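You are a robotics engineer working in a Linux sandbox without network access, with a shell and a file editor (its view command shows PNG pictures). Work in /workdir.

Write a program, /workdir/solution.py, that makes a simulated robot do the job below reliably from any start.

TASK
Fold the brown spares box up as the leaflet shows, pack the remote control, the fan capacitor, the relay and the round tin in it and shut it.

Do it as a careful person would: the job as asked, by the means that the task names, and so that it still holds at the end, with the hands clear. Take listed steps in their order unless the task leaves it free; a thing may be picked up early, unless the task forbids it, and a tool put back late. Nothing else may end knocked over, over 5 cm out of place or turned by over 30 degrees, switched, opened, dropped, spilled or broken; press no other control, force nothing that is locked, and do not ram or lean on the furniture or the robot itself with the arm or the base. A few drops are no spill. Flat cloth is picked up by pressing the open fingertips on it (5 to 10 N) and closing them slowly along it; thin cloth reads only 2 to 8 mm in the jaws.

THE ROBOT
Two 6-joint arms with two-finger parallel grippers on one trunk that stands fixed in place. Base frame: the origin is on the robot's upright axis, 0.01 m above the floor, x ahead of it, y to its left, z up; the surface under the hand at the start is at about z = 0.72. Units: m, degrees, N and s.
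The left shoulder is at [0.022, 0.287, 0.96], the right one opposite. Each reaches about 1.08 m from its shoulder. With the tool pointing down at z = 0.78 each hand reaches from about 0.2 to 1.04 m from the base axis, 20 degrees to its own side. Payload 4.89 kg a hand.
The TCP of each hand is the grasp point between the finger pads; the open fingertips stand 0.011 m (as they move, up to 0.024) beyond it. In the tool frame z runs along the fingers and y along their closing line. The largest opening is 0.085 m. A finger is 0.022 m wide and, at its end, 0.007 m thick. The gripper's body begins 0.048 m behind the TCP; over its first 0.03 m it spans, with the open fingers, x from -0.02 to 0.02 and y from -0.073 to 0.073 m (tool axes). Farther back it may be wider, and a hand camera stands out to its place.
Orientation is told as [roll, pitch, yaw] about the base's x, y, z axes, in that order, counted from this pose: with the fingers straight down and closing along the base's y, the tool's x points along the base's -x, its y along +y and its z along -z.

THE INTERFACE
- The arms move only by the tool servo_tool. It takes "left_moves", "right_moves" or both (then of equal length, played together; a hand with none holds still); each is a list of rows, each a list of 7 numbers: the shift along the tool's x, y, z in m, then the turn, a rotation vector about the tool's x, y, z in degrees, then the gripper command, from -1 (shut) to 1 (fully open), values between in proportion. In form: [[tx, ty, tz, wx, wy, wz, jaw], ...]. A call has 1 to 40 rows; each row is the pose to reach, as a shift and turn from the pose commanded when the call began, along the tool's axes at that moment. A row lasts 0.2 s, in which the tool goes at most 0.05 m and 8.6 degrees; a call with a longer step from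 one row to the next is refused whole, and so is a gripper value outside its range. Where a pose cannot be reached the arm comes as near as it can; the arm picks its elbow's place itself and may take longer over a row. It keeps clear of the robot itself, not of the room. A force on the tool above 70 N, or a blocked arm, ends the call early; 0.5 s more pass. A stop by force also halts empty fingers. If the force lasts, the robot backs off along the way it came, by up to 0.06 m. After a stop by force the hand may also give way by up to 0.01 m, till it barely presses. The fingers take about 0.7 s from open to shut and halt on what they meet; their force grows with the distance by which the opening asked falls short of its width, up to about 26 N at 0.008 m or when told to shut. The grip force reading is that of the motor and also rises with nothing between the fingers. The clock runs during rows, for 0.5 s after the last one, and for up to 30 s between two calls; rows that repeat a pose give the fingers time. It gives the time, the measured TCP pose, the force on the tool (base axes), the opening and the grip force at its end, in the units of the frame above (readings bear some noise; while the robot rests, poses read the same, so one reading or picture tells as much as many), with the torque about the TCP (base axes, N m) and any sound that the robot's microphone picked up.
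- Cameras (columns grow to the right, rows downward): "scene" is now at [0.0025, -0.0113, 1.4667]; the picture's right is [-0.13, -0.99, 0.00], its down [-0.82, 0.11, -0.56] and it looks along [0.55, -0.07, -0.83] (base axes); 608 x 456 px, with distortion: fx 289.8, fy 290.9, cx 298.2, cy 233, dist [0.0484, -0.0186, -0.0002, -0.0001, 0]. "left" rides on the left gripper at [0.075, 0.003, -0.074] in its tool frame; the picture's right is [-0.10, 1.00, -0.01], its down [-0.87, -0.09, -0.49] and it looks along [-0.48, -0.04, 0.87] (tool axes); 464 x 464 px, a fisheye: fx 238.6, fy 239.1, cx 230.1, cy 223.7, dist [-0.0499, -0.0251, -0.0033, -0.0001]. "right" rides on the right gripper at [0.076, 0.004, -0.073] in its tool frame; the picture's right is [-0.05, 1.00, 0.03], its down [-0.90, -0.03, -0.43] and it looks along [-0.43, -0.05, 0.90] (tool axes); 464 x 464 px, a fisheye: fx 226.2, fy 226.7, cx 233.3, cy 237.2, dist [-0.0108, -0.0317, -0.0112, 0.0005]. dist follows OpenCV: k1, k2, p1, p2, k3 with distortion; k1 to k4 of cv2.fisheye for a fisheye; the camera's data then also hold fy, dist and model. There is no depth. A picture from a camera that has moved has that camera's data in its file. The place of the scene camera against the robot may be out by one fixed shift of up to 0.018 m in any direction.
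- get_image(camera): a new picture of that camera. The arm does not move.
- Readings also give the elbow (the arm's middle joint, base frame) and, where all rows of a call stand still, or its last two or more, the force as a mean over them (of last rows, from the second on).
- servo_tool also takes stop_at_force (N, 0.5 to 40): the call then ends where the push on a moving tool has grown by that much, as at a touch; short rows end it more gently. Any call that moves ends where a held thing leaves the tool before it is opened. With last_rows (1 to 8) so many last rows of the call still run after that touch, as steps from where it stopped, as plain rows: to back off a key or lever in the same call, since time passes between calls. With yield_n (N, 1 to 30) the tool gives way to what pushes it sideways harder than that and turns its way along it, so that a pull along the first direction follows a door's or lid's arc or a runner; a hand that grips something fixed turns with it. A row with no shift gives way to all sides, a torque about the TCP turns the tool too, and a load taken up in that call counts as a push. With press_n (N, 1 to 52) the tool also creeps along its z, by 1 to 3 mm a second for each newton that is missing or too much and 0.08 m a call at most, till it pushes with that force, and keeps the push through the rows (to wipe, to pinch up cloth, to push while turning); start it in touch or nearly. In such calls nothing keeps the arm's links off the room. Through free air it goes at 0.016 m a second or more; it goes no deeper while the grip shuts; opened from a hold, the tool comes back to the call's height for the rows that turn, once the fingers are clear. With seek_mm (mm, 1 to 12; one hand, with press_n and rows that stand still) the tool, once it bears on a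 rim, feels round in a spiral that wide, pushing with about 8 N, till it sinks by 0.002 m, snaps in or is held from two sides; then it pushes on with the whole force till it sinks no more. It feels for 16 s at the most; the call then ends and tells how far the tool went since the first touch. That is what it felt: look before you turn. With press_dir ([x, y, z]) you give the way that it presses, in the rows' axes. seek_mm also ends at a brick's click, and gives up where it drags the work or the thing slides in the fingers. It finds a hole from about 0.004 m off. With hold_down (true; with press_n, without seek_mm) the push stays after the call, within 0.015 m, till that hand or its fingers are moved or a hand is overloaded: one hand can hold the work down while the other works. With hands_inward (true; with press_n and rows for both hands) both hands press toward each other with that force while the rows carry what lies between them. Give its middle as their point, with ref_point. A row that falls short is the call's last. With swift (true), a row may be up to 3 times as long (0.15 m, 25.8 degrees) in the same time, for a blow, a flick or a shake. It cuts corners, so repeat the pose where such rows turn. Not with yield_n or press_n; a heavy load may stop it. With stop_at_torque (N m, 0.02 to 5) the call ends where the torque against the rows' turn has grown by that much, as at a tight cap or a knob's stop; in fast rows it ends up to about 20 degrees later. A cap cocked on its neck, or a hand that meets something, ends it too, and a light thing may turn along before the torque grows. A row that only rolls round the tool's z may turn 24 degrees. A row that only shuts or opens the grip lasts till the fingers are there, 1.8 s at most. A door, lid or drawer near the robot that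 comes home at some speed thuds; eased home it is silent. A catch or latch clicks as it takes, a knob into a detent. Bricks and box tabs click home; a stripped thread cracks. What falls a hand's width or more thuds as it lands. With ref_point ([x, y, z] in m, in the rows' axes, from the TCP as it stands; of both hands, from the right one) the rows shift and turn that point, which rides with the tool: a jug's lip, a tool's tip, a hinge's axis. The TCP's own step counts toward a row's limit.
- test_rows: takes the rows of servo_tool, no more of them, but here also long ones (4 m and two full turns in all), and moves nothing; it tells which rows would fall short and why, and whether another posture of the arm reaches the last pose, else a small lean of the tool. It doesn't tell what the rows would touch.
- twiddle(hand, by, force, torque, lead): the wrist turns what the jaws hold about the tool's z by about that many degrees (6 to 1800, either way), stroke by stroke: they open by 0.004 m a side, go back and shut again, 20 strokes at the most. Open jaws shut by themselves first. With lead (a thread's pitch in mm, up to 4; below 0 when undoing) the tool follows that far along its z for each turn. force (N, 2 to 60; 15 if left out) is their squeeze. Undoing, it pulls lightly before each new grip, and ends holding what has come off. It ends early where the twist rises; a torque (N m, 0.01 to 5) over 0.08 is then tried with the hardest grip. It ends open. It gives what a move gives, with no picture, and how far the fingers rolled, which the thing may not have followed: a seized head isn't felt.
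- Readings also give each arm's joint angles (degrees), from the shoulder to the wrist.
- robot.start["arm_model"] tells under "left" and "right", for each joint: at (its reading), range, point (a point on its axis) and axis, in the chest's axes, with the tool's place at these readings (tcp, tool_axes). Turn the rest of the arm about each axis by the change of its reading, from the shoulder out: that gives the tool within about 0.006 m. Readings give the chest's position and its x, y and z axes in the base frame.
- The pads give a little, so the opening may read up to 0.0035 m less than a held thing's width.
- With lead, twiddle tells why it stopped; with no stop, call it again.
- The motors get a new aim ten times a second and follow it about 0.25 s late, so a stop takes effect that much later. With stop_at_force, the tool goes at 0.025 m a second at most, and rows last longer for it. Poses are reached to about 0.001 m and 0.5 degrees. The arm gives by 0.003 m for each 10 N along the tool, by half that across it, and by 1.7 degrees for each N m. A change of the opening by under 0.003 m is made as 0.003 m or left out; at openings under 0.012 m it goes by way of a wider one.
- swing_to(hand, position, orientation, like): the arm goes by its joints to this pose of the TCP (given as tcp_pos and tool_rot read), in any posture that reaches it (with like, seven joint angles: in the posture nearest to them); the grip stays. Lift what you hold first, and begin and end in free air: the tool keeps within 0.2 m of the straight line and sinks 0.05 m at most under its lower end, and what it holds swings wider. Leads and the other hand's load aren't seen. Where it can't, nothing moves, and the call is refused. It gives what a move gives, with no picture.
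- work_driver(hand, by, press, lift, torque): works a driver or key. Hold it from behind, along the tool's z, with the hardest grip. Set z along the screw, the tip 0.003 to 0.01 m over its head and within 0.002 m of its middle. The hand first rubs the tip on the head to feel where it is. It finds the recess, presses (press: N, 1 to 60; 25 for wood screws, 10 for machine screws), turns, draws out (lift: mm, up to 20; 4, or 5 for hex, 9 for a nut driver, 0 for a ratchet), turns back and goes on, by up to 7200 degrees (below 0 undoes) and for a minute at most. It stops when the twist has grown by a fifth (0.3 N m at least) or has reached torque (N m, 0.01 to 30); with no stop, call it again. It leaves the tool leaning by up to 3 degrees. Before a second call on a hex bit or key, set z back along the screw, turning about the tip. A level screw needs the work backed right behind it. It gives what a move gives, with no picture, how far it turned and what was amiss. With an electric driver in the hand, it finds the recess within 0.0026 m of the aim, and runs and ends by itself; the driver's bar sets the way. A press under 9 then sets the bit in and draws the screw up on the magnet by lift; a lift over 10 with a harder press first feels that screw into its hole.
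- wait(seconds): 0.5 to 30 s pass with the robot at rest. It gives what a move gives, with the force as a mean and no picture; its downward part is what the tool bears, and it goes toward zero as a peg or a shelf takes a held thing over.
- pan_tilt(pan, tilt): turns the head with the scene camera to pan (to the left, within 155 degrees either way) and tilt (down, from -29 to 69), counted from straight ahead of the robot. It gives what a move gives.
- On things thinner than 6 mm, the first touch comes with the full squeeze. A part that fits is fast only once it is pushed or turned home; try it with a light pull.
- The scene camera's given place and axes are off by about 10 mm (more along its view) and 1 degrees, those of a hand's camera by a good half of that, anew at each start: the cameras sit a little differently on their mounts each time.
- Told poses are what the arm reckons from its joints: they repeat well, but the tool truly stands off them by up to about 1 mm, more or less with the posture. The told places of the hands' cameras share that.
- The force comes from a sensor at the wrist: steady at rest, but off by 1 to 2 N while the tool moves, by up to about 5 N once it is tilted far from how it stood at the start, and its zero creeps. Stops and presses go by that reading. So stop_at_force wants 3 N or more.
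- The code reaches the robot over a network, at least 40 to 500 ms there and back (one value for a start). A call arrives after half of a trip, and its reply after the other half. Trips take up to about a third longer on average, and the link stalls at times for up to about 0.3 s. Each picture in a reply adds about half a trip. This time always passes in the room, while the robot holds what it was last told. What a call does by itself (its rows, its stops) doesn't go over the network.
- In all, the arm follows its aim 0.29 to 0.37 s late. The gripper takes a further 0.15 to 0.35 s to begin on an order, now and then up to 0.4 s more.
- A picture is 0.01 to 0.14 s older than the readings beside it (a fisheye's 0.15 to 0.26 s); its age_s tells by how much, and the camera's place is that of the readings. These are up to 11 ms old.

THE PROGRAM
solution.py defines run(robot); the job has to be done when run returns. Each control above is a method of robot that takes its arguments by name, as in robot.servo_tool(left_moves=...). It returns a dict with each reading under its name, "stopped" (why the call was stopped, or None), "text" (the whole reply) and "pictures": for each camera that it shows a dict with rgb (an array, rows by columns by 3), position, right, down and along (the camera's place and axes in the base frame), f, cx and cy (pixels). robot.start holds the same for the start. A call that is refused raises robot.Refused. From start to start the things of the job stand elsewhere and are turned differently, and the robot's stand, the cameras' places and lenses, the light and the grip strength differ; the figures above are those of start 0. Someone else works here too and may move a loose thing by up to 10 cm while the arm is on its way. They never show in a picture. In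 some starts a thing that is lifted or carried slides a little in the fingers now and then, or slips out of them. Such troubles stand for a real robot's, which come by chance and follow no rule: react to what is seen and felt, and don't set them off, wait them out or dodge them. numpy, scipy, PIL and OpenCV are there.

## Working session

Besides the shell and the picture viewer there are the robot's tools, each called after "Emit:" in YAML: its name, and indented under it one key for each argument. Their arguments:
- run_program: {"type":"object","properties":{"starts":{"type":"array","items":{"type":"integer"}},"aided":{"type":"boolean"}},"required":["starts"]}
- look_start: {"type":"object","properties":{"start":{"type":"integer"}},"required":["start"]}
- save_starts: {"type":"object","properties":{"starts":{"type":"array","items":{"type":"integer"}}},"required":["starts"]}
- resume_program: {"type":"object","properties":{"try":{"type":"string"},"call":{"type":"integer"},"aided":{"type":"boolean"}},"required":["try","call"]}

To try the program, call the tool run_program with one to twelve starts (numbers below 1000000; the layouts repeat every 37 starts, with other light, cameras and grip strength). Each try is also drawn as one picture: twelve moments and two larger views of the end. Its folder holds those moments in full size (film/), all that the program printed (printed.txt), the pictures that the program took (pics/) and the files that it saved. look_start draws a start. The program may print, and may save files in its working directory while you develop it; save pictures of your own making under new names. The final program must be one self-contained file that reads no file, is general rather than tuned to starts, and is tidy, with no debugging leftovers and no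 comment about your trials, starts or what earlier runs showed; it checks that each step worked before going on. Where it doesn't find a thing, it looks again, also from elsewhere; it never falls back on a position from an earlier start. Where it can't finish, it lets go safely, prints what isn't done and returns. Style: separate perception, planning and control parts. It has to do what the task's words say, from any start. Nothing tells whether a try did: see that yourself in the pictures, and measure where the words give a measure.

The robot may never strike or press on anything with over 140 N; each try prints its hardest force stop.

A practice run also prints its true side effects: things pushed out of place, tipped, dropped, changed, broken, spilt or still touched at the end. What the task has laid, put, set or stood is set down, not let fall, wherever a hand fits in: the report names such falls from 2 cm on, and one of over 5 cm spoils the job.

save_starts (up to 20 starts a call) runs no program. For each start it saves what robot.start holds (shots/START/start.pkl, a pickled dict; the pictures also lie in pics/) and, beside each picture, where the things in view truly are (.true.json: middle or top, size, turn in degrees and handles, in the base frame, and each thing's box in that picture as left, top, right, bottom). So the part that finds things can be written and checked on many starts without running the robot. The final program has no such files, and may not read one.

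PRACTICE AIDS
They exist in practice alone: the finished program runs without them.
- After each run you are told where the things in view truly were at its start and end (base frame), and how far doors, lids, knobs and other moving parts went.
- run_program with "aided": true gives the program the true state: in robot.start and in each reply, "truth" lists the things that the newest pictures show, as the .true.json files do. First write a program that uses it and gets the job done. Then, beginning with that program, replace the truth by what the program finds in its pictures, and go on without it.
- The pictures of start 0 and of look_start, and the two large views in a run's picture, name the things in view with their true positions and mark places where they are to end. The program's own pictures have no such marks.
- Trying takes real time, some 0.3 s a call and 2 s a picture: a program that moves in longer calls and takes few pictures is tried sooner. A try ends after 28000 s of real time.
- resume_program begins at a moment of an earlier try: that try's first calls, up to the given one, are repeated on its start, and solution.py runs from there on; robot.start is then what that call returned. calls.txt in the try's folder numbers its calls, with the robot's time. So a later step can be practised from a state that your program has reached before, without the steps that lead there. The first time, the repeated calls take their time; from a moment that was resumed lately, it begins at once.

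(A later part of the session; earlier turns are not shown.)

View /workdir/runs/077_start244/film.png

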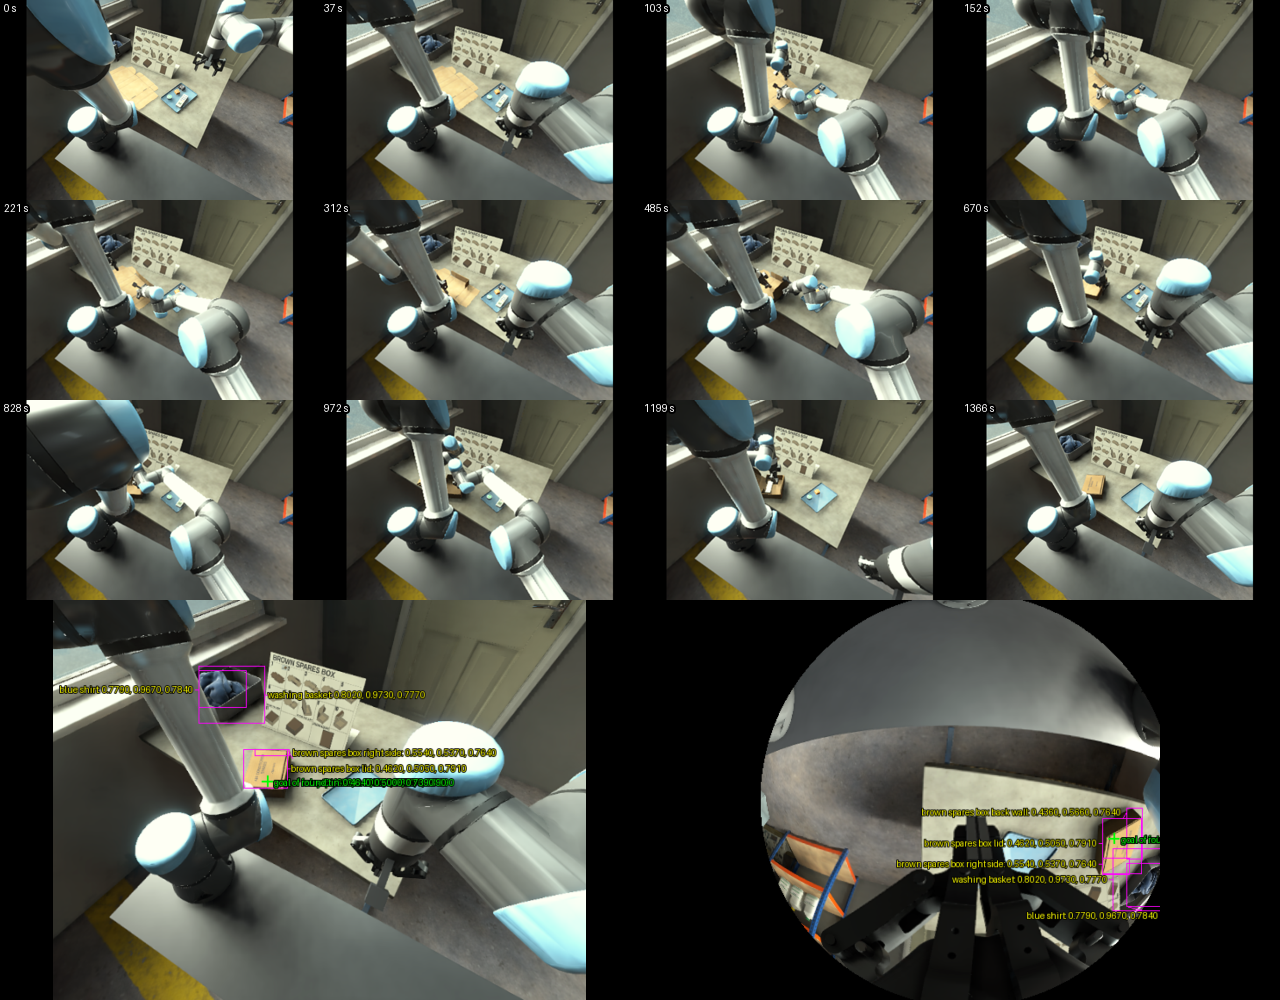

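Emit:
run_program:
  starts: [254,255,256,257,258,259,260,261,262,263,264,265]

```text
start 254: the program ran to its end; ended at 1281 s after 531 calls; force stops 0; side effects: none; picture: runs/078_start254/film.png
truly, at the start (base frame, m): brown spares box middle [0.705, 0.04, 0.729], turned -6.0 degrees; remote control middle [0.398, -0.181, 0.741], turned -161.0 degrees; brown spares box inside top [0.705, 0.041, 0.731], turned -6.0 degrees; fan capacitor middle [0.517, -0.187, 0.741], turned -54.0 degrees; relay middle [0.436, -0.096, 0.743], turned 117.0 degrees; round tin middle [0.449, -0.154, 0.741], turned -105.0 degrees; brown spares box left lid wing middle [0.613, 0.244, 0.729], turned to 0.0 degrees (shut 90.0, open 0.0); brown spares box left back ear middle [0.592, 0.149, 0.729], turned to 0.0 degrees (shut 90.0, open 0.0); brown spares box lid middle [0.724, 0.23, 0.729], turned to -0.0 degrees (shut 90.0, open 0.0); brown spares box back wall middle [0.715, 0.138, 0.729], turned to -0.0 degrees (shut 90.0, open 0.0); brown spares box lid flap middle [0.732, 0.318, 0.729], turned to 0.0 degrees (shut 90.0, open 0.0); brown spares box left side middle [0.583, 0.052, 0.729], turned to 0.0 degrees (shut 90.0, open 0.0); blue picking tray middle [0.447, -0.176, 0.734], turned -137.0 degrees; brown spares box right lid wing middle [0.835, 0.222, 0.729], turned to 0.0 degrees (shut 90.0, open 0.0); brown spares box right back ear middle [0.837, 0.125, 0.729], turned to 0.0 degrees (shut 90.0, open 0.0); brown spares box right side middle [0.828, 0.028, 0.729], turned to 0.0 degrees (shut 90.0, open 0.0)
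truly, at the end (base frame, m): brown spares box middle [0.723, 0.013, 0.729], turned 9.0 degrees; remote control middle [0.72, 0.049, 0.74], turned -81.0 degrees; brown spares box inside top [0.723, 0.015, 0.731], turned 9.0 degrees; fan capacitor middle [0.729, -0.006, 0.74], turned 9.0 degrees; relay middle [0.665, -0.018, 0.742], turned 99.0 degrees; round tin middle [0.787, 0.0, 0.74], turned -95.0 degrees; blue picking tray middle [0.447, -0.176, 0.734], turned -137.0 degrees; brown spares box wall top middle [0.734, -0.054, 0.783], turned to 83.6 degrees (shut 90.0, open 0.0); box leaflet middle [0.9, -0.179, 0.861], turned -127.0 degrees; brown spares box front wall middle [0.734, -0.058, 0.756], turned to 89.5 degrees (shut 90.0, open 0.0); brown spares box inner wall middle [0.733, -0.051, 0.757], turned to 95.6 degrees (shut 90.0, open 0.0); brown spares box lid flap middle [0.732, -0.046, 0.757], turned to 86.2 degrees (shut 90.0, open 0.0); brown spares box left side middle [0.627, -0.002, 0.756], turned to 89.5 degrees (shut 90.0, open 0.0); brown spares box left lid wing middle [0.633, 0.003, 0.761], turned to 94.2 degrees (shut 90.0, open 0.0); brown spares box back wall middle [0.712, 0.085, 0.756], turned to 87.7 degrees (shut 90.0, open 0.0); brown spares box right back ear middle [0.779, 0.091, 0.756], turned to 89.6 degrees (shut 90.0, open 0.0)
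truly, parts that move: brown spares box left lid wing turns from 90 (shut) to 0 (open) degrees: 0 at the start, -0.2 to 160 on the way, 94.2 at the end; brown spares box left back ear turns from 90 (shut) to 0 (open) degrees: 0 at the start, -22.9 to 158 on the way, 89.6 at the end; brown spares box lid turns from 90 (shut) to 0 (open) degrees: -0 at the start, -0.9 to 93.6 on the way, 93.6 at the end; brown spares box back wall turns from 90 (shut) to 0 (open) degrees: -0 at the start, -1.5 to 90.5 on the way, 87.7 at the end; brown spares box lid flap turns from 90 (shut) to 0 (open) degrees: 0 at the start, 0 to 112.8 on the way, 86.2 at the end; brown spares box left side turns from 90 (shut) to 0 (open) degrees: 0 at the start, 0 to 144.4 on the way, 89.5 at the end; brown spares box right lid wing turns from 90 (shut) to 0 (open) degrees: 0 at the start, 0 to 160.1 on the way, 94.1 at the end; brown spares box right back ear turns from 90 (shut) to 0 (open) degrees: 0 at the start, -26.2 to 157.3 on the way, 89.6 at the end
pack the round tin: the round tin isn't where it was
The box is packed and shut.

start 255: the program ran to its end; ended at 1128 s after 512 calls; force stops 0; side effects: none; picture: runs/078_start255/film.png
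truly, at the start (base frame, m): brown spares box middle [0.507, 0.468, 0.74], turned 1.0 degrees; remote control middle [0.444, 0.112, 0.752], turned 75.0 degrees; brown spares box inside top [0.507, 0.47, 0.742], turned 1.0 degrees; fan capacitor middle [0.538, 0.185, 0.752], turned -69.0 degrees; relay middle [0.454, 0.191, 0.754], turned 153.0 degrees; round tin middle [0.402, 0.244, 0.752], turned 103.0 degrees; blue picking tray middle [0.458, 0.171, 0.745], turned -101.0 degrees; brown spares box left side middle [0.384, 0.467, 0.74], turned to 0.0 degrees (shut 90.0, open 0.0); brown spares box back wall middle [0.506, 0.567, 0.74], turned to -0.0 degrees (shut 90.0, open 0.0); brown spares box left back ear middle [0.383, 0.564, 0.74], turned to 0.0 degrees (shut 90.0, open 0.0); brown spares box front wall middle [0.508, 0.37, 0.74], turned to -0.0 degrees (shut 90.0, open 0.0); brown spares box left front ear middle [0.385, 0.369, 0.74], turned to -0.0 degrees (shut 90.0, open 0.0); brown spares box wall top middle [0.509, 0.34, 0.74], turned to -0.0 degrees (shut 90.0, open 0.0); brown spares box right side middle [0.63, 0.47, 0.74], turned to 0.0 degrees (shut 90.0, open 0.0); brown spares box inner wall middle [0.509, 0.311, 0.74], turned to -0.0 degrees (shut 90.0, open 0.0); brown spares box lid middle [0.505, 0.66, 0.74], turned to 0.0 degrees (shut 90.0, open 0.0)
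truly, at the end (base frame, m): brown spares box middle [0.507, 0.469, 0.74], turned 16.0 degrees; remote control middle [0.498, 0.503, 0.751], turned 106.0 degrees; brown spares box inside top [0.507, 0.47, 0.742], turned 16.0 degrees; fan capacitor middle [0.516, 0.453, 0.751], turned 16.0 degrees; relay middle [0.46, 0.431, 0.752], turned -74.0 degrees; round tin middle [0.572, 0.463, 0.751], turned 150.0 degrees; blue picking tray middle [0.458, 0.171, 0.745], turned -101.0 degrees; brown spares box wall top middle [0.526, 0.403, 0.794], turned to 83.6 degrees (shut 90.0, open 0.0); brown spares box back wall middle [0.487, 0.538, 0.767], turned to 87.6 degrees (shut 90.0, open 0.0); brown spares box right back ear middle [0.553, 0.553, 0.767], turned to 89.6 degrees (shut 90.0, open 0.0); brown spares box front wall middle [0.527, 0.399, 0.767], turned to 89.5 degrees (shut 90.0, open 0.0); brown spares box left back ear middle [0.423, 0.516, 0.767], turned to 89.6 degrees (shut 90.0, open 0.0); brown spares box inner wall middle [0.525, 0.406, 0.768], turned to 95.6 degrees (shut 90.0, open 0.0); brown spares box lid flap middle [0.524, 0.411, 0.77], turned to 86.8 degrees (shut 90.0, open 0.0); blue shirt middle [0.746, 0.982, 0.786], its own corners (two of the hem, then the upper outer ends) [[0.75, 0.887, 0.746], [0.727, 0.993, 0.744], [0.871, 0.896, 0.755], [0.683, 0.915, 0.744]], the middle of its top edge [0.783, 1.091, 0.747], 12% lying open; brown spares box left side middle [0.414, 0.442, 0.767], turned to 89.4 degrees (shut 90.0, open 0.0)
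truly, parts that move: brown spares box left side turns from 90 (shut) to 0 (open) degrees: 0 at the start, 0 to 145.2 on the way, 89.4 at the end; brown spares box back wall turns from 90 (shut) to 0 (open) degrees: -0 at the start, -1.6 to 90.5 on the way, 87.6 at the end; brown spares box left back ear turns from 90 (shut) to 0 (open) degrees: 0 at the start, -24.9 to 153.2 on the way, 89.6 at the end; brown spares box front wall turns from 90 (shut) to 0 (open) degrees: -0 at the start, -0 to 92.3 on the way, 89.5 at the end; brown spares box left front ear turns from 90 (shut) to 0 (open) degrees: -0 at the start, -24.9 to 145.3 on the way, 89.6 at the end; brown spares box wall top turns from 90 (shut) to 0 (open) degrees: -0 at the start, -0 to 87.8 on the way, 83.6 at the end; brown spares box right side turns from 90 (shut) to 0 (open) degrees: 0 at the start, 0 to 145.9 on the way, 89.4 at the end; brown spares box inner wall turns from 90 (shut) to 0 (open) degrees: -0 at the start, -0 to 120.5 on the way, 95.6 at the end
The box is packed and shut.

start 256: the program ran to its end; ended at 1081 s after 490 calls; force stops 0; side effects: none; picture: runs/078_start256/film.png
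truly, at the start (base frame, m): brown spares box middle [0.68, -0.073, 0.723], turned -26.0 degrees; remote control middle [0.436, -0.269, 0.735], turned -160.0 degrees; brown spares box inside top [0.68, -0.071, 0.725], turned -26.0 degrees; fan capacitor middle [0.331, -0.246, 0.735], turned 75.0 degrees; relay middle [0.366, -0.303, 0.736], turned -167.0 degrees; round tin middle [0.392, -0.356, 0.735], turned 38.0 degrees; brown spares box left side middle [0.569, -0.019, 0.723], turned to 0.0 degrees (shut 90.0, open 0.0); brown spares box left back ear middle [0.611, 0.068, 0.723], turned to 0.0 degrees (shut 90.0, open 0.0); brown spares box left front ear middle [0.527, -0.107, 0.723], turned to -0.0 degrees (shut 90.0, open 0.0); brown spares box back wall middle [0.722, 0.016, 0.723], turned to -0.0 degrees (shut 90.0, open 0.0); brown spares box front wall middle [0.637, -0.161, 0.723], turned to -0.0 degrees (shut 90.0, open 0.0); brown spares box left lid wing middle [0.663, 0.151, 0.723], turned to 0.0 degrees (shut 90.0, open 0.0); brown spares box wall top middle [0.624, -0.188, 0.723], turned to -0.0 degrees (shut 90.0, open 0.0); brown spares box inner wall middle [0.611, -0.215, 0.723], turned to -0.0 degrees (shut 90.0, open 0.0); brown spares box lid middle [0.763, 0.1, 0.723], turned to -0.0 degrees (shut 90.0, open 0.0); brown spares box right side middle [0.791, -0.126, 0.723], turned to -0.0 degrees (shut 90.0, open 0.0)
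truly, at the end (base frame, m): brown spares box middle [0.678, -0.074, 0.723], turned 5.0 degrees; remote control middle [0.676, -0.04, 0.734], turned -85.0 degrees; brown spares box inside top [0.678, -0.073, 0.725], turned 5.0 degrees; fan capacitor middle [0.684, -0.097, 0.734], turned 4.0 degrees; relay middle [0.626, -0.102, 0.735], turned -85.0 degrees; round tin middle [0.74, -0.092, 0.734], turned 57.0 degrees; blue picking tray middle [0.394, -0.297, 0.728], turned 22.0 degrees; brown spares box right back ear middle [0.739, 0.0, 0.75], turned to 89.6 degrees (shut 90.0, open 0.0); brown spares box wall top middle [0.684, -0.143, 0.777], turned to 83.9 degrees (shut 90.0, open 0.0); brown spares box back wall middle [0.672, -0.002, 0.75], turned to 87.7 degrees (shut 90.0, open 0.0); brown spares box left side middle [0.582, -0.083, 0.75], turned to 89.5 degrees (shut 90.0, open 0.0); brown spares box left lid wing middle [0.585, -0.078, 0.754], turned to 88.2 degrees (shut 90.0, open 0.0); brown spares box front wall middle [0.684, -0.146, 0.75], turned to 89.5 degrees (shut 90.0, open 0.0); brown spares box inner wall middle [0.684, -0.139, 0.751], turned to 95.2 degrees (shut 90.0, open 0.0); brown spares box lid flap middle [0.683, -0.134, 0.751], turned to 85.9 degrees (shut 90.0, open 0.0); brown spares box left back ear middle [0.605, -0.012, 0.75], turned to 89.6 degrees (shut 90.0, open 0.0)
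truly, parts that move: brown spares box left side turns from 90 (shut) to 0 (open) degrees: 0 at the start, 0 to 145.5 on the way, 89.5 at the end; brown spares box left back ear turns from 90 (shut) to 0 (open) degrees: 0 at the start, -25.9 to 155.6 on the way, 89.6 at the end; brown spares box left front ear turns from 90 (shut) to 0 (open) degrees: -0 at the start, -25.9 to 145.2 on the way, 89.6 at the end; brown spares box back wall turns from 90 (shut) to 0 (open) degrees: -0 at the start, -1.4 to 90.5 on the way, 87.7 at the end; brown spares box front wall turns from 90 (shut) to 0 (open) degrees: -0 at the start, -0 to 93 on the way, 89.5 at the end; brown spares box left lid wing turns from 90 (shut) to 0 (open) degrees: 0 at the start, 0 to 154 on the way, 88.2 at the end; brown spares box wall top turns from 90 (shut) to 0 (open) degrees: -0 at the start, -0.7 to 90.6 on the way, 83.9 at the end; brown spares box inner wall turns from 90 (shut) to 0 (open) degrees: -0 at the start, -0 to 121.2 on the way, 95.2 at the end
The box is packed and shut.

start 257: the program ran to its end; ended at 1113 s after 516 calls; force stops 0; side effects: none; picture: runs/078_start257/film.png
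truly, at the start (base frame, m): brown spares box middle [0.694, 0.153, 0.725], turned -23.0 degrees; remote control middle [0.502, -0.124, 0.736], turned 130.0 degrees; brown spares box inside top [0.694, 0.155, 0.727], turned -23.0 degrees; fan capacitor middle [0.502, -0.239, 0.738], turned 47.0 degrees; relay middle [0.536, -0.187, 0.739], turned 113.0 degrees; round tin middle [0.604, -0.143, 0.737], turned -30.0 degrees; brown spares box left front ear middle [0.542, 0.111, 0.725], turned to -0.0 degrees (shut 90.0, open 0.0); brown spares box left side middle [0.58, 0.201, 0.725], turned to -0.0 degrees (shut 90.0, open 0.0); blue picking tray middle [0.53, -0.179, 0.73], turned 122.0 degrees; brown spares box front wall middle [0.655, 0.062, 0.725], turned to -0.0 degrees (shut 90.0, open 0.0); brown spares box wall top middle [0.644, 0.035, 0.725], turned to -0.0 degrees (shut 90.0, open 0.0); brown spares box left back ear middle [0.618, 0.291, 0.725], turned to 0.0 degrees (shut 90.0, open 0.0); brown spares box inner wall middle [0.632, 0.008, 0.725], turned to -0.0 degrees (shut 90.0, open 0.0); brown spares box back wall middle [0.732, 0.244, 0.725], turned to -0.0 degrees (shut 90.0, open 0.0); brown spares box left lid wing middle [0.666, 0.376, 0.725], turned to 0.0 degrees (shut 90.0, open 0.0); brown spares box right front ear middle [0.769, 0.015, 0.725], turned to -0.0 degrees (shut 90.0, open 0.0)
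truly, at the end (base frame, m): brown spares box middle [0.704, 0.168, 0.725], turned 6.0 degrees; remote control middle [0.701, 0.206, 0.735], turned 94.0 degrees; brown spares box inside top [0.704, 0.17, 0.727], turned 6.0 degrees; fan capacitor middle [0.71, 0.154, 0.737], turned 6.0 degrees; relay middle [0.64, 0.142, 0.738], turned 95.0 degrees; round tin middle [0.768, 0.151, 0.736], turned -8.0 degrees; blue picking tray middle [0.532, -0.181, 0.73], turned 122.0 degrees; brown spares box right back ear middle [0.764, 0.243, 0.752], turned to 89.6 degrees (shut 90.0, open 0.0); brown spares box back wall middle [0.696, 0.241, 0.752], turned to 87.8 degrees (shut 90.0, open 0.0); brown spares box left back ear middle [0.63, 0.229, 0.752], turned to 89.6 degrees (shut 90.0, open 0.0); brown spares box wall top middle [0.711, 0.1, 0.779], turned to 83.3 degrees (shut 90.0, open 0.0); brown spares box lid middle [0.703, 0.175, 0.775], turned to 95.0 degrees (shut 90.0, open 0.0); brown spares box right lid wing middle [0.793, 0.183, 0.755], turned to 95.1 degrees (shut 90.0, open 0.0); brown spares box left side middle [0.608, 0.158, 0.752], turned to 89.8 degrees (shut 90.0, open 0.0); brown spares box left lid wing middle [0.611, 0.163, 0.755], turned to 88.1 degrees (shut 90.0, open 0.0); brown spares box right side middle [0.8, 0.179, 0.752], turned to 89.8 degrees (shut 90.0, open 0.0)
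truly, parts that move: brown spares box left front ear turns from 90 (shut) to 0 (open) degrees: -0 at the start, -24.4 to 147.3 on the way, 89.6 at the end; brown spares box left side turns from 90 (shut) to 0 (open) degrees: -0 at the start, -0 to 144.9 on the way, 89.8 at the end; brown spares box front wall turns from 90 (shut) to 0 (open) degrees: -0 at the start, -0 to 91.8 on the way, 89.5 at the end; brown spares box wall top turns from 90 (shut) to 0 (open) degrees: -0 at the start, -0.5 to 90.2 on the way, 83.3 at the end; brown spares box left back ear turns from 90 (shut) to 0 (open) degrees: 0 at the start, -24.3 to 154.4 on the way, 89.6 at the end; brown spares box inner wall turns from 90 (shut) to 0 (open) degrees: -0 at the start, -0 to 121.3 on the way, 95.9 at the end; brown spares box back wall turns from 90 (shut) to 0 (open) degrees: -0 at the start, -1.5 to 90.5 on the way, 87.8 at the end; brown spares box left lid wing turns from 90 (shut) to 0 (open) degrees: 0 at the start, -0.3 to 161 on the way, 88.1 at the end
The box is packed and shut.

start 258: the program ran to its end; ended at 1293 s after 539 calls; force stops 0; side effects: none; picture: runs/078_start258/film.png
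truly, at the start (base frame, m): brown spares box middle [0.785, 0.169, 0.722], turned -9.0 degrees; remote control middle [0.616, -0.055, 0.733], turned -173.0 degrees; brown spares box inside top [0.785, 0.171, 0.723], turned -9.0 degrees; fan capacitor middle [0.609, -0.167, 0.734], turned -74.0 degrees; relay middle [0.55, -0.091, 0.735], turned -91.0 degrees; round tin middle [0.502, -0.035, 0.734], turned -149.0 degrees; brown spares box left side middle [0.663, 0.188, 0.722], turned to 0.0 degrees (shut 90.0, open 0.0); brown spares box left front ear middle [0.648, 0.092, 0.722], turned to -0.0 degrees (shut 90.0, open 0.0); brown spares box left back ear middle [0.678, 0.285, 0.722], turned to 0.0 degrees (shut 90.0, open 0.0); brown spares box left lid wing middle [0.704, 0.379, 0.722], turned to 0.0 degrees (shut 90.0, open 0.0); brown spares box front wall middle [0.769, 0.072, 0.722], turned to -0.0 degrees (shut 90.0, open 0.0); brown spares box back wall middle [0.8, 0.267, 0.722], turned to -0.0 degrees (shut 90.0, open 0.0); brown spares box wall top middle [0.765, 0.043, 0.722], turned to -0.0 degrees (shut 90.0, open 0.0); brown spares box inner wall middle [0.76, 0.014, 0.722], turned to -0.0 degrees (shut 90.0, open 0.0); blue picking tray middle [0.595, -0.077, 0.726], turned 37.0 degrees; brown spares box lid middle [0.814, 0.358, 0.722], turned to -0.0 degrees (shut 90.0, open 0.0)
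truly, at the end (base frame, m): brown spares box middle [0.79, 0.183, 0.722], turned 21.0 degrees; remote control middle [0.78, 0.22, 0.732], turned -69.0 degrees; brown spares box inside top [0.789, 0.185, 0.723], turned 21.0 degrees; fan capacitor middle [0.802, 0.167, 0.733], turned 21.0 degrees; relay middle [0.746, 0.141, 0.734], turned -69.0 degrees; round tin middle [0.859, 0.186, 0.733], turned -131.0 degrees; blue picking tray middle [0.595, -0.078, 0.726], turned 37.0 degrees; brown spares box right back ear middle [0.828, 0.271, 0.749], turned to 89.6 degrees (shut 90.0, open 0.0); brown spares box back wall middle [0.764, 0.251, 0.749], turned to 87.7 degrees (shut 90.0, open 0.0); brown spares box wall top middle [0.814, 0.119, 0.775], turned to 82.4 degrees (shut 90.0, open 0.0); brown spares box left back ear middle [0.702, 0.223, 0.749], turned to 89.6 degrees (shut 90.0, open 0.0); brown spares box left side middle [0.699, 0.149, 0.749], turned to 89.4 degrees (shut 90.0, open 0.0); brown spares box left lid wing middle [0.704, 0.155, 0.754], turned to 95.4 degrees (shut 90.0, open 0.0); brown spares box lid middle [0.787, 0.19, 0.774], turned to 93.3 degrees (shut 90.0, open 0.0); brown spares box front wall middle [0.815, 0.116, 0.749], turned to 89.5 degrees (shut 90.0, open 0.0); brown spares box right lid wing middle [0.873, 0.22, 0.754], turned to 93.6 degrees (shut 90.0, open 0.0)
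truly, parts that move: brown spares box left side turns from 90 (shut) to 0 (open) degrees: 0 at the start, 0 to 143.2 on the way, 89.4 at the end; brown spares box left front ear turns from 90 (shut) to 0 (open) degrees: -0 at the start, -19.6 to 144.9 on the way, 89.6 at the end; brown spares box left back ear turns from 90 (shut) to 0 (open) degrees: 0 at the start, -19.6 to 155.7 on the way, 89.6 at the end; brown spares box left lid wing turns from 90 (shut) to 0 (open) degrees: 0 at the start, -0.1 to 162.3 on the way, 95.4 at the end; brown spares box front wall turns from 90 (shut) to 0 (open) degrees: -0 at the start, -0 to 93.9 on the way, 89.5 at the end; brown spares box back wall turns from 90 (shut) to 0 (open) degrees: -0 at the start, -1.5 to 90.5 on the way, 87.7 at the end; brown spares box wall top turns from 90 (shut) to 0 (open) degrees: -0 at the start, -0.4 to 90.7 on the way, 82.4 at the end; brown spares box inner wall turns from 90 (shut) to 0 (open) degrees: -0 at the start, -0 to 121.6 on the way, 96.7 at the end
pack the fan capacitor: the fan capacitor isn't where it was
The box is packed and shut.

start 259: the program ran to its end; ended at 1106 s after 491 calls; force stops 0; side effects: none; picture: runs/078_start259/film.png
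truly, at the start (base frame, m): brown spares box middle [0.591, 0.076, 0.722], turned -42.0 degrees; remote control middle [0.401, -0.283, 0.734], turned 19.0 degrees; brown spares box inside top [0.592, 0.077, 0.723], turned -42.0 degrees; fan capacitor middle [0.484, -0.319, 0.734], turned 119.0 degrees; relay middle [0.481, -0.221, 0.735], turned 114.0 degrees; round tin middle [0.435, -0.167, 0.734], turned -117.0 degrees; brown spares box left side middle [0.499, 0.158, 0.722], turned to -0.0 degrees (shut 90.0, open 0.0); brown spares box front wall middle [0.525, 0.003, 0.722], turned to -0.0 degrees (shut 90.0, open 0.0); brown spares box back wall middle [0.657, 0.149, 0.722], turned to -0.0 degrees (shut 90.0, open 0.0); brown spares box left front ear middle [0.434, 0.086, 0.722], turned to -0.0 degrees (shut 90.0, open 0.0); brown spares box wall top middle [0.505, -0.019, 0.722], turned to -0.0 degrees (shut 90.0, open 0.0); blue picking tray middle [0.443, -0.261, 0.726], turned -160.0 degrees; brown spares box left back ear middle [0.565, 0.231, 0.722], turned to 0.0 degrees (shut 90.0, open 0.0); brown spares box inner wall middle [0.485, -0.041, 0.722], turned to -0.0 degrees (shut 90.0, open 0.0); brown spares box right side middle [0.682, -0.007, 0.722], turned to 0.0 degrees (shut 90.0, open 0.0); brown spares box right front ear middle [0.617, -0.079, 0.722], turned to -0.0 degrees (shut 90.0, open 0.0)
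truly, at the end (base frame, m): brown spares box middle [0.618, 0.075, 0.722], turned -12.0 degrees; remote control middle [0.627, 0.111, 0.733], turned 78.0 degrees; brown spares box inside top [0.618, 0.077, 0.723], turned -12.0 degrees; fan capacitor middle [0.616, 0.048, 0.733], turned 168.0 degrees; relay middle [0.552, 0.067, 0.734], turned 78.0 degrees; round tin middle [0.676, 0.041, 0.733], turned -113.0 degrees; blue picking tray middle [0.443, -0.261, 0.726], turned -160.0 degrees; brown spares box right back ear middle [0.698, 0.128, 0.749], turned to 89.5 degrees (shut 90.0, open 0.0); brown spares box back wall middle [0.633, 0.146, 0.749], turned to 87.6 degrees (shut 90.0, open 0.0); brown spares box left back ear middle [0.566, 0.157, 0.749], turned to 89.5 degrees (shut 90.0, open 0.0); brown spares box wall top middle [0.603, 0.008, 0.775], turned to 85.2 degrees (shut 90.0, open 0.0); brown spares box left side middle [0.523, 0.096, 0.749], turned to 89.3 degrees (shut 90.0, open 0.0); brown spares box left lid wing middle [0.53, 0.099, 0.755], turned to 93.7 degrees (shut 90.0, open 0.0); brown spares box lid middle [0.619, 0.082, 0.775], turned to 92.2 degrees (shut 90.0, open 0.0); brown spares box right lid wing middle [0.706, 0.06, 0.755], turned to 95.1 degrees (shut 90.0, open 0.0); brown spares box front wall middle [0.602, 0.005, 0.749], turned to 89.5 degrees (shut 90.0, open 0.0)
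truly, parts that move: brown spares box left side turns from 90 (shut) to 0 (open) degrees: -0 at the start, -0 to 145.2 on the way, 89.3 at the end; brown spares box front wall turns from 90 (shut) to 0 (open) degrees: -0 at the start, -0 to 92.9 on the way, 89.5 at the end; brown spares box back wall turns from 90 (shut) to 0 (open) degrees: -0 at the start, -1.6 to 90.5 on the way, 87.6 at the end; brown spares box left front ear turns from 90 (shut) to 0 (open) degrees: -0 at the start, -25 to 145.3 on the way, 89.6 at the end; brown spares box wall top turns from 90 (shut) to 0 (open) degrees: -0 at the start, -0 to 90 on the way, 85.2 at the end; brown spares box left back ear turns from 90 (shut) to 0 (open) degrees: 0 at the start, -25 to 159.6 on the way, 89.5 at the end; brown spares box inner wall turns from 90 (shut) to 0 (open) degrees: -0 at the start, -0 to 121.7 on the way, 94 at the end; brown spares box right side turns from 90 (shut) to 0 (open) degrees: 0 at the start, 0 to 144.8 on the way, 89.3 at the end
The box is packed and shut.

start 260: the program ran to its end; ended at 1202 s after 553 calls; force stops 0; side effects: none; picture: runs/078_start260/film.png
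truly, at the start (base frame, m): brown spares box middle [0.485, 0.466, 0.731], turned -2.0 degrees; remote control middle [0.447, 0.152, 0.742], turned 162.0 degrees; brown spares box inside top [0.485, 0.468, 0.733], turned -2.0 degrees; fan capacitor middle [0.537, 0.089, 0.744], turned 82.0 degrees; relay middle [0.529, 0.158, 0.746], turned 60.0 degrees; round tin middle [0.523, 0.218, 0.742], turned -110.0 degrees; brown spares box back wall middle [0.488, 0.564, 0.731], turned to -0.0 degrees (shut 90.0, open 0.0); blue picking tray middle [0.505, 0.16, 0.736], turned 172.0 degrees; brown spares box right back ear middle [0.611, 0.558, 0.731], turned to 0.0 degrees (shut 90.0, open 0.0); brown spares box right side middle [0.608, 0.461, 0.731], turned to 0.0 degrees (shut 90.0, open 0.0); brown spares box lid middle [0.492, 0.657, 0.731], turned to 0.0 degrees (shut 90.0, open 0.0); brown spares box left back ear middle [0.366, 0.568, 0.731], turned to 0.0 degrees (shut 90.0, open 0.0); brown spares box left side middle [0.361, 0.471, 0.731], turned to 0.0 degrees (shut 90.0, open 0.0); brown spares box front wall middle [0.481, 0.368, 0.731], turned to -0.0 degrees (shut 90.0, open 0.0); brown spares box right lid wing middle [0.604, 0.656, 0.731], turned to 0.0 degrees (shut 90.0, open 0.0); brown spares box wall top middle [0.479, 0.338, 0.731], turned to -0.0 degrees (shut 90.0, open 0.0)
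truly, at the end (base frame, m): brown spares box middle [0.505, 0.463, 0.731], turned 12.0 degrees; remote control middle [0.495, 0.497, 0.741], turned -78.0 degrees; brown spares box inside top [0.505, 0.464, 0.733], turned 12.0 degrees; fan capacitor middle [0.514, 0.438, 0.743], turned -168.0 degrees; relay middle [0.448, 0.426, 0.745], turned 102.0 degrees; round tin middle [0.571, 0.454, 0.741], turned -68.0 degrees; blue picking tray middle [0.505, 0.16, 0.736], turned 172.0 degrees; brown spares box wall top middle [0.519, 0.396, 0.784], turned to 85.7 degrees (shut 90.0, open 0.0); brown spares box back wall middle [0.49, 0.534, 0.758], turned to 87.6 degrees (shut 90.0, open 0.0); brown spares box front wall middle [0.52, 0.393, 0.758], turned to 89.5 degrees (shut 90.0, open 0.0); brown spares box left back ear middle [0.425, 0.516, 0.758], turned to 89.5 degrees (shut 90.0, open 0.0); brown spares box right back ear middle [0.557, 0.544, 0.758], turned to 89.5 degrees (shut 90.0, open 0.0); brown spares box inner wall middle [0.519, 0.4, 0.759], turned to 93.5 degrees (shut 90.0, open 0.0); brown spares box lid flap middle [0.518, 0.404, 0.762], turned to 87.3 degrees (shut 90.0, open 0.0); brown spares box left side middle [0.41, 0.443, 0.758], turned to 89.4 degrees (shut 90.0, open 0.0); brown spares box left lid wing middle [0.416, 0.448, 0.764], turned to 95.5 degrees (shut 90.0, open 0.0)
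truly, parts that move: brown spares box back wall turns from 90 (shut) to 0 (open) degrees: -0 at the start, -1.6 to 90.5 on the way, 87.6 at the end; brown spares box right back ear turns from 90 (shut) to 0 (open) degrees: 0 at the start, -26.3 to 155.5 on the way, 89.5 at the end; brown spares box right side turns from 90 (shut) to 0 (open) degrees: 0 at the start, 0 to 145.7 on the way, 89.4 at the end; brown spares box lid turns from 90 (shut) to 0 (open) degrees: 0 at the start, -1 to 92.4 on the way, 92.4 at the end; brown spares box left back ear turns from 90 (shut) to 0 (open) degrees: 0 at the start, -25.2 to 161.1 on the way, 89.5 at the end; brown spares box left side turns from 90 (shut) to 0 (open) degrees: 0 at the start, 0 to 145.3 on the way, 89.4 at the end; brown spares box front wall turns from 90 (shut) to 0 (open) degrees: -0 at the start, -0 to 92.1 on the way, 89.5 at the end; brown spares box right lid wing turns from 90 (shut) to 0 (open) degrees: 0 at the start, 0 to 158.7 on the way, 93 at the end
The box is packed and shut.

start 261: the program ran to its end; ended at 1056 s after 485 calls; force stops 0; side effects: none; picture: runs/078_start261/film.png
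truly, at the start (base frame, m): brown spares box middle [0.725, 0.167, 0.731], turned -29.0 degrees; remote control middle [0.421, -0.116, 0.742], turned -32.0 degrees; brown spares box inside top [0.726, 0.168, 0.732], turned -29.0 degrees; fan capacitor middle [0.431, -0.015, 0.743], turned 144.0 degrees; relay middle [0.378, -0.048, 0.744], turned 25.0 degrees; round tin middle [0.346, -0.094, 0.742], turned -147.0 degrees; brown spares box left back ear middle [0.666, 0.312, 0.731], turned to 0.0 degrees (shut 90.0, open 0.0); brown spares box left lid wing middle [0.723, 0.391, 0.731], turned to 0.0 degrees (shut 90.0, open 0.0); brown spares box left side middle [0.618, 0.227, 0.731], turned to 0.0 degrees (shut 90.0, open 0.0); brown spares box inner wall middle [0.648, 0.03, 0.731], turned to 0.0 degrees (shut 90.0, open 0.0); brown spares box lid middle [0.819, 0.333, 0.731], turned to 0.0 degrees (shut 90.0, open 0.0); brown spares box back wall middle [0.773, 0.252, 0.731], turned to -0.0 degrees (shut 90.0, open 0.0); brown spares box wall top middle [0.662, 0.055, 0.731], turned to -0.0 degrees (shut 90.0, open 0.0); brown spares box right front ear middle [0.785, 0.021, 0.731], turned to -0.0 degrees (shut 90.0, open 0.0); blue picking tray middle [0.409, -0.067, 0.736], turned -44.0 degrees; box leaflet middle [0.962, -0.098, 0.862], turned -117.0 degrees
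truly, at the end (base frame, m): brown spares box middle [0.753, 0.17, 0.731], turned 14.0 degrees; remote control middle [0.744, 0.206, 0.741], turned -75.0 degrees; brown spares box inside top [0.753, 0.172, 0.732], turned 14.0 degrees; fan capacitor middle [0.764, 0.143, 0.742], turned -165.0 degrees; relay middle [0.7, 0.133, 0.743], turned 104.0 degrees; round tin middle [0.819, 0.165, 0.741], turned -103.0 degrees; blue picking tray middle [0.409, -0.067, 0.736], turned -44.0 degrees; brown spares box right back ear middle [0.802, 0.253, 0.758], turned to 89.5 degrees (shut 90.0, open 0.0); brown spares box back wall middle [0.735, 0.241, 0.758], turned to 87.6 degrees (shut 90.0, open 0.0); brown spares box left side middle [0.66, 0.146, 0.758], turned to 89.3 degrees (shut 90.0, open 0.0); brown spares box left lid wing middle [0.664, 0.152, 0.764], turned to 91.3 degrees (shut 90.0, open 0.0); brown spares box right lid wing middle [0.841, 0.197, 0.764], turned to 91.7 degrees (shut 90.0, open 0.0); brown spares box right side middle [0.847, 0.194, 0.758], turned to 89.3 degrees (shut 90.0, open 0.0); blue shirt middle [1.174, 0.417, 0.777], its own corners (two of the hem, then the upper outer ends) [[1.122, 0.339, 0.737], [1.166, 0.437, 0.735], [1.225, 0.274, 0.745], [1.085, 0.4, 0.734]], the middle of its top edge [1.269, 0.483, 0.738], 12% lying open; brown spares box lid middle [0.752, 0.177, 0.784], turned to 92.5 degrees (shut 90.0, open 0.0); brown spares box wall top middle [0.77, 0.104, 0.784], turned to 81.0 degrees (shut 90.0, open 0.0)
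truly, parts that move: brown spares box left back ear turns from 90 (shut) to 0 (open) degrees: 0 at the start, -22.6 to 158.6 on the way, 89.5 at the end; brown spares box left lid wing turns from 90 (shut) to 0 (open) degrees: 0 at the start, 0 to 155.9 on the way, 91.3 at the end; brown spares box left side turns from 90 (shut) to 0 (open) degrees: 0 at the start, 0 to 144.3 on the way, 89.3 at the end; brown spares box inner wall turns from 90 (shut) to 0 (open) degrees: 0 at the start, 0 to 122.8 on the way, 98.2 at the end; brown spares box lid turns from 90 (shut) to 0 (open) degrees: 0 at the start, -1.4 to 92.5 on the way, 92.5 at the end; brown spares box back wall turns from 90 (shut) to 0 (open) degrees: -0 at the start, -1.6 to 90.5 on the way, 87.6 at the end; brown spares box wall top turns from 90 (shut) to 0 (open) degrees: -0 at the start, -0.5 to 89.9 on the way, 81 at the end; brown spares box right front ear turns from 90 (shut) to 0 (open) degrees: -0 at the start, -24.7 to 144.1 on the way, 89.6 at the end
The box is packed and shut.

start 262: the program ran to its end; ended at 1122 s after 504 calls; force stops 0; side effects: none; picture: runs/078_start262/film.png
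truly, at the start (base frame, m): brown spares box middle [0.702, 0.052, 0.729], turned -53.0 degrees; remote control middle [0.432, -0.231, 0.741], turned 27.0 degrees; brown spares box inside top [0.703, 0.053, 0.731], turned -53.0 degrees; fan capacitor middle [0.517, -0.301, 0.742], turned 17.0 degrees; relay middle [0.5, -0.163, 0.743], turned 100.0 degrees; round tin middle [0.511, -0.215, 0.74], turned -43.0 degrees; brown spares box left side middle [0.628, 0.151, 0.729], turned to 0.0 degrees (shut 90.0, open 0.0); brown spares box left front ear middle [0.55, 0.093, 0.729], turned to -0.0 degrees (shut 90.0, open 0.0); brown spares box front wall middle [0.623, -0.006, 0.729], turned to -0.0 degrees (shut 90.0, open 0.0); brown spares box left back ear middle [0.707, 0.209, 0.729], turned to 0.0 degrees (shut 90.0, open 0.0); brown spares box wall top middle [0.599, -0.024, 0.729], turned to -0.0 degrees (shut 90.0, open 0.0); brown spares box inner wall middle [0.575, -0.042, 0.729], turned to -0.0 degrees (shut 90.0, open 0.0); brown spares box back wall middle [0.781, 0.111, 0.729], turned to -0.0 degrees (shut 90.0, open 0.0); brown spares box left lid wing middle [0.791, 0.258, 0.729], turned to 0.0 degrees (shut 90.0, open 0.0); brown spares box right side middle [0.775, -0.047, 0.729], turned to 0.0 degrees (shut 90.0, open 0.0); brown spares box right front ear middle [0.696, -0.105, 0.729], turned to -0.0 degrees (shut 90.0, open 0.0)
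truly, at the end (base frame, m): brown spares box middle [0.701, 0.047, 0.729], turned 7.0 degrees; remote control middle [0.699, 0.082, 0.74], turned 97.0 degrees; brown spares box inside top [0.701, 0.049, 0.731], turned 7.0 degrees; fan capacitor middle [0.709, 0.03, 0.741], turned 8.0 degrees; relay middle [0.645, 0.015, 0.742], turned 97.0 degrees; round tin middle [0.767, 0.031, 0.739], turned -37.0 degrees; blue picking tray middle [0.474, -0.238, 0.734], turned -166.0 degrees; blue shirt middle [1.171, 0.349, 0.775], its own corners (two of the hem, then the upper outer ends) [[1.115, 0.274, 0.737], [1.164, 0.369, 0.733], [1.213, 0.202, 0.744], [1.081, 0.338, 0.733]], the middle of its top edge [1.269, 0.409, 0.737], 12% lying open; brown spares box right back ear middle [0.759, 0.124, 0.756], turned to 89.5 degrees (shut 90.0, open 0.0); brown spares box left side middle [0.605, 0.035, 0.756], turned to 89.5 degrees (shut 90.0, open 0.0); washing basket middle [1.194, 0.339, 0.768], turned -42.0 degrees; brown spares box left lid wing middle [0.609, 0.04, 0.761], turned to 89.4 degrees (shut 90.0, open 0.0); brown spares box right lid wing middle [0.791, 0.063, 0.761], turned to 92.9 degrees (shut 90.0, open 0.0); brown spares box right side middle [0.797, 0.059, 0.756], turned to 89.5 degrees (shut 90.0, open 0.0); brown spares box back wall middle [0.692, 0.119, 0.756], turned to 87.7 degrees (shut 90.0, open 0.0); brown spares box lid middle [0.7, 0.054, 0.781], turned to 93.4 degrees (shut 90.0, open 0.0)
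truly, parts that move: brown spares box left side turns from 90 (shut) to 0 (open) degrees: 0 at the start, 0 to 145.3 on the way, 89.5 at the end; brown spares box left front ear turns from 90 (shut) to 0 (open) degrees: -0 at the start, -25.5 to 144.1 on the way, 89.6 at the end; brown spares box front wall turns from 90 (shut) to 0 (open) degrees: -0 at the start, -0 to 92.9 on the way, 89.5 at the end; brown spares box left back ear turns from 90 (shut) to 0 (open) degrees: 0 at the start, -25.4 to 156.7 on the way, 89.5 at the end; brown spares box wall top turns from 90 (shut) to 0 (open) degrees: -0 at the start, -0 to 89.9 on the way, 83.8 at the end; brown spares box inner wall turns from 90 (shut) to 0 (open) degrees: -0 at the start, -0 to 121.5 on the way, 95.4 at the end; brown spares box back wall turns from 90 (shut) to 0 (open) degrees: -0 at the start, -1.6 to 90.5 on the way, 87.7 at the end; brown spares box left lid wing turns from 90 (shut) to 0 (open) degrees: 0 at the start, 0 to 153.1 on the way, 89.4 at the end
pack the remote control: the item slipped out of the fingers
The box is packed and shut.

start 263: the program ran to its end; ended at 1224 s after 546 calls; force stops 0; side effects: none; picture: runs/078_start263/film.png
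truly, at the start (base frame, m): brown spares box middle [0.845, 0.256, 0.732], turned -2.0 degrees; remote control middle [0.591, -0.082, 0.742], turned -65.0 degrees; brown spares box inside top [0.845, 0.258, 0.733], turned -2.0 degrees; fan capacitor middle [0.677, -0.112, 0.743], turned 88.0 degrees; relay middle [0.63, -0.158, 0.745], turned -71.0 degrees; round tin middle [0.566, -0.177, 0.742], turned -74.0 degrees; brown spares box left front ear middle [0.718, 0.163, 0.732], turned to -0.0 degrees (shut 90.0, open 0.0); brown spares box left side middle [0.721, 0.26, 0.732], turned to 0.0 degrees (shut 90.0, open 0.0); brown spares box left back ear middle [0.725, 0.358, 0.732], turned to 0.0 degrees (shut 90.0, open 0.0); blue picking tray middle [0.61, -0.111, 0.736], turned 108.0 degrees; brown spares box front wall middle [0.841, 0.158, 0.732], turned to -0.0 degrees (shut 90.0, open 0.0); brown spares box wall top middle [0.84, 0.128, 0.732], turned to -0.0 degrees (shut 90.0, open 0.0); brown spares box inner wall middle [0.839, 0.098, 0.732], turned to -0.0 degrees (shut 90.0, open 0.0); brown spares box left lid wing middle [0.739, 0.454, 0.732], turned to 0.0 degrees (shut 90.0, open 0.0); brown spares box back wall middle [0.848, 0.354, 0.732], turned to -0.0 degrees (shut 90.0, open 0.0); brown spares box lid middle [0.851, 0.447, 0.732], turned to -0.0 degrees (shut 90.0, open 0.0)
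truly, at the end (base frame, m): brown spares box middle [0.823, 0.215, 0.732], turned 13.0 degrees; remote control middle [0.816, 0.251, 0.742], turned -77.0 degrees; brown spares box inside top [0.822, 0.217, 0.733], turned 13.0 degrees; fan capacitor middle [0.833, 0.192, 0.743], turned -165.0 degrees; relay middle [0.775, 0.181, 0.744], turned -77.0 degrees; round tin middle [0.886, 0.207, 0.742], turned -47.0 degrees; blue picking tray middle [0.61, -0.111, 0.736], turned 108.0 degrees; brown spares box wall top middle [0.838, 0.148, 0.785], turned to 84.7 degrees (shut 90.0, open 0.0); brown spares box front wall middle [0.839, 0.145, 0.758], turned to 89.5 degrees (shut 90.0, open 0.0); brown spares box inner wall middle [0.838, 0.152, 0.759], turned to 94.5 degrees (shut 90.0, open 0.0); brown spares box lid flap middle [0.837, 0.156, 0.761], turned to 86.7 degrees (shut 90.0, open 0.0); brown spares box left side middle [0.729, 0.193, 0.758], turned to 89.4 degrees (shut 90.0, open 0.0); brown spares box left lid wing middle [0.732, 0.198, 0.764], turned to 88.0 degrees (shut 90.0, open 0.0); brown spares box lid middle [0.821, 0.222, 0.784], turned to 93.0 degrees (shut 90.0, open 0.0); brown spares box back wall middle [0.806, 0.286, 0.758], turned to 87.6 degrees (shut 90.0, open 0.0); brown spares box right back ear middle [0.873, 0.297, 0.758], turned to 89.5 degrees (shut 90.0, open 0.0)
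truly, parts that move: brown spares box left front ear turns from 90 (shut) to 0 (open) degrees: -0 at the start, -25 to 144.1 on the way, 89.6 at the end; brown spares box left side turns from 90 (shut) to 0 (open) degrees: 0 at the start, 0 to 145.2 on the way, 89.4 at the end; brown spares box left back ear turns from 90 (shut) to 0 (open) degrees: 0 at the start, -24.9 to 159.1 on the way, 89.5 at the end; brown spares box front wall turns from 90 (shut) to 0 (open) degrees: -0 at the start, -0 to 93.2 on the way, 89.5 at the end; brown spares box wall top turns from 90 (shut) to 0 (open) degrees: -0 at the start, -0 to 92.3 on the way, 84.7 at the end; brown spares box inner wall turns from 90 (shut) to 0 (open) degrees: -0 at the start, -0 to 120.7 on the way, 94.5 at the end; brown spares box left lid wing turns from 90 (shut) to 0 (open) degrees: 0 at the start, 0 to 172 on the way, 88 at the end; brown spares box back wall turns from 90 (shut) to 0 (open) degrees: -0 at the start, -1.6 to 90.5 on the way, 87.6 at the end
The box is packed and shut.

start 264: the program ran to its end; ended at 1108 s after 477 calls; force stops 0; side effects: none; picture: runs/078_start264/film.png
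truly, at the start (base frame, m): brown spares box middle [0.746, 0.113, 0.722], turned -48.0 degrees; remote control middle [0.403, -0.136, 0.734], turned 129.0 degrees; brown spares box inside top [0.747, 0.114, 0.724], turned -48.0 degrees; fan capacitor middle [0.431, -0.205, 0.735], turned 87.0 degrees; relay middle [0.505, -0.106, 0.736], turned -117.0 degrees; round tin middle [0.479, -0.152, 0.734], turned 23.0 degrees; brown spares box left front ear middle [0.591, 0.139, 0.722], turned to -0.0 degrees (shut 90.0, open 0.0); blue picking tray middle [0.438, -0.141, 0.727], turned 158.0 degrees; brown spares box left side middle [0.664, 0.204, 0.722], turned to 0.0 degrees (shut 90.0, open 0.0); brown spares box front wall middle [0.673, 0.047, 0.722], turned to -0.0 degrees (shut 90.0, open 0.0); brown spares box wall top middle [0.651, 0.027, 0.722], turned to -0.0 degrees (shut 90.0, open 0.0); brown spares box inner wall middle [0.629, 0.007, 0.722], turned to 0.0 degrees (shut 90.0, open 0.0); brown spares box left back ear middle [0.736, 0.27, 0.722], turned to 0.0 degrees (shut 90.0, open 0.0); brown spares box back wall middle [0.819, 0.179, 0.722], turned to -0.0 degrees (shut 90.0, open 0.0); brown spares box right front ear middle [0.756, -0.044, 0.722], turned to -0.0 degrees (shut 90.0, open 0.0); brown spares box right side middle [0.829, 0.021, 0.722], turned to 0.0 degrees (shut 90.0, open 0.0)
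truly, at the end (base frame, m): brown spares box middle [0.746, 0.112, 0.722], turned 12.0 degrees; remote control middle [0.739, 0.148, 0.733], turned 102.0 degrees; brown spares box inside top [0.746, 0.114, 0.724], turned 12.0 degrees; fan capacitor middle [0.756, 0.085, 0.734], turned -168.0 degrees; relay middle [0.697, 0.078, 0.735], turned -77.0 degrees; round tin middle [0.811, 0.102, 0.733], turned 43.0 degrees; blue picking tray middle [0.438, -0.141, 0.727], turned 158.0 degrees; brown spares box right back ear middle [0.798, 0.193, 0.749], turned to 89.5 degrees (shut 90.0, open 0.0); brown spares box left side middle [0.652, 0.092, 0.749], turned to 89.3 degrees (shut 90.0, open 0.0); brown spares box left lid wing middle [0.657, 0.097, 0.755], turned to 95.7 degrees (shut 90.0, open 0.0); brown spares box right lid wing middle [0.834, 0.135, 0.755], turned to 94.3 degrees (shut 90.0, open 0.0); brown spares box right side middle [0.841, 0.132, 0.749], turned to 89.3 degrees (shut 90.0, open 0.0); brown spares box back wall middle [0.731, 0.183, 0.749], turned to 87.6 degrees (shut 90.0, open 0.0); brown spares box lid middle [0.745, 0.119, 0.775], turned to 92.2 degrees (shut 90.0, open 0.0); brown spares box wall top middle [0.76, 0.045, 0.776], turned to 83.7 degrees (shut 90.0, open 0.0); brown spares box left back ear middle [0.666, 0.165, 0.749], turned to 89.5 degrees (shut 90.0, open 0.0)
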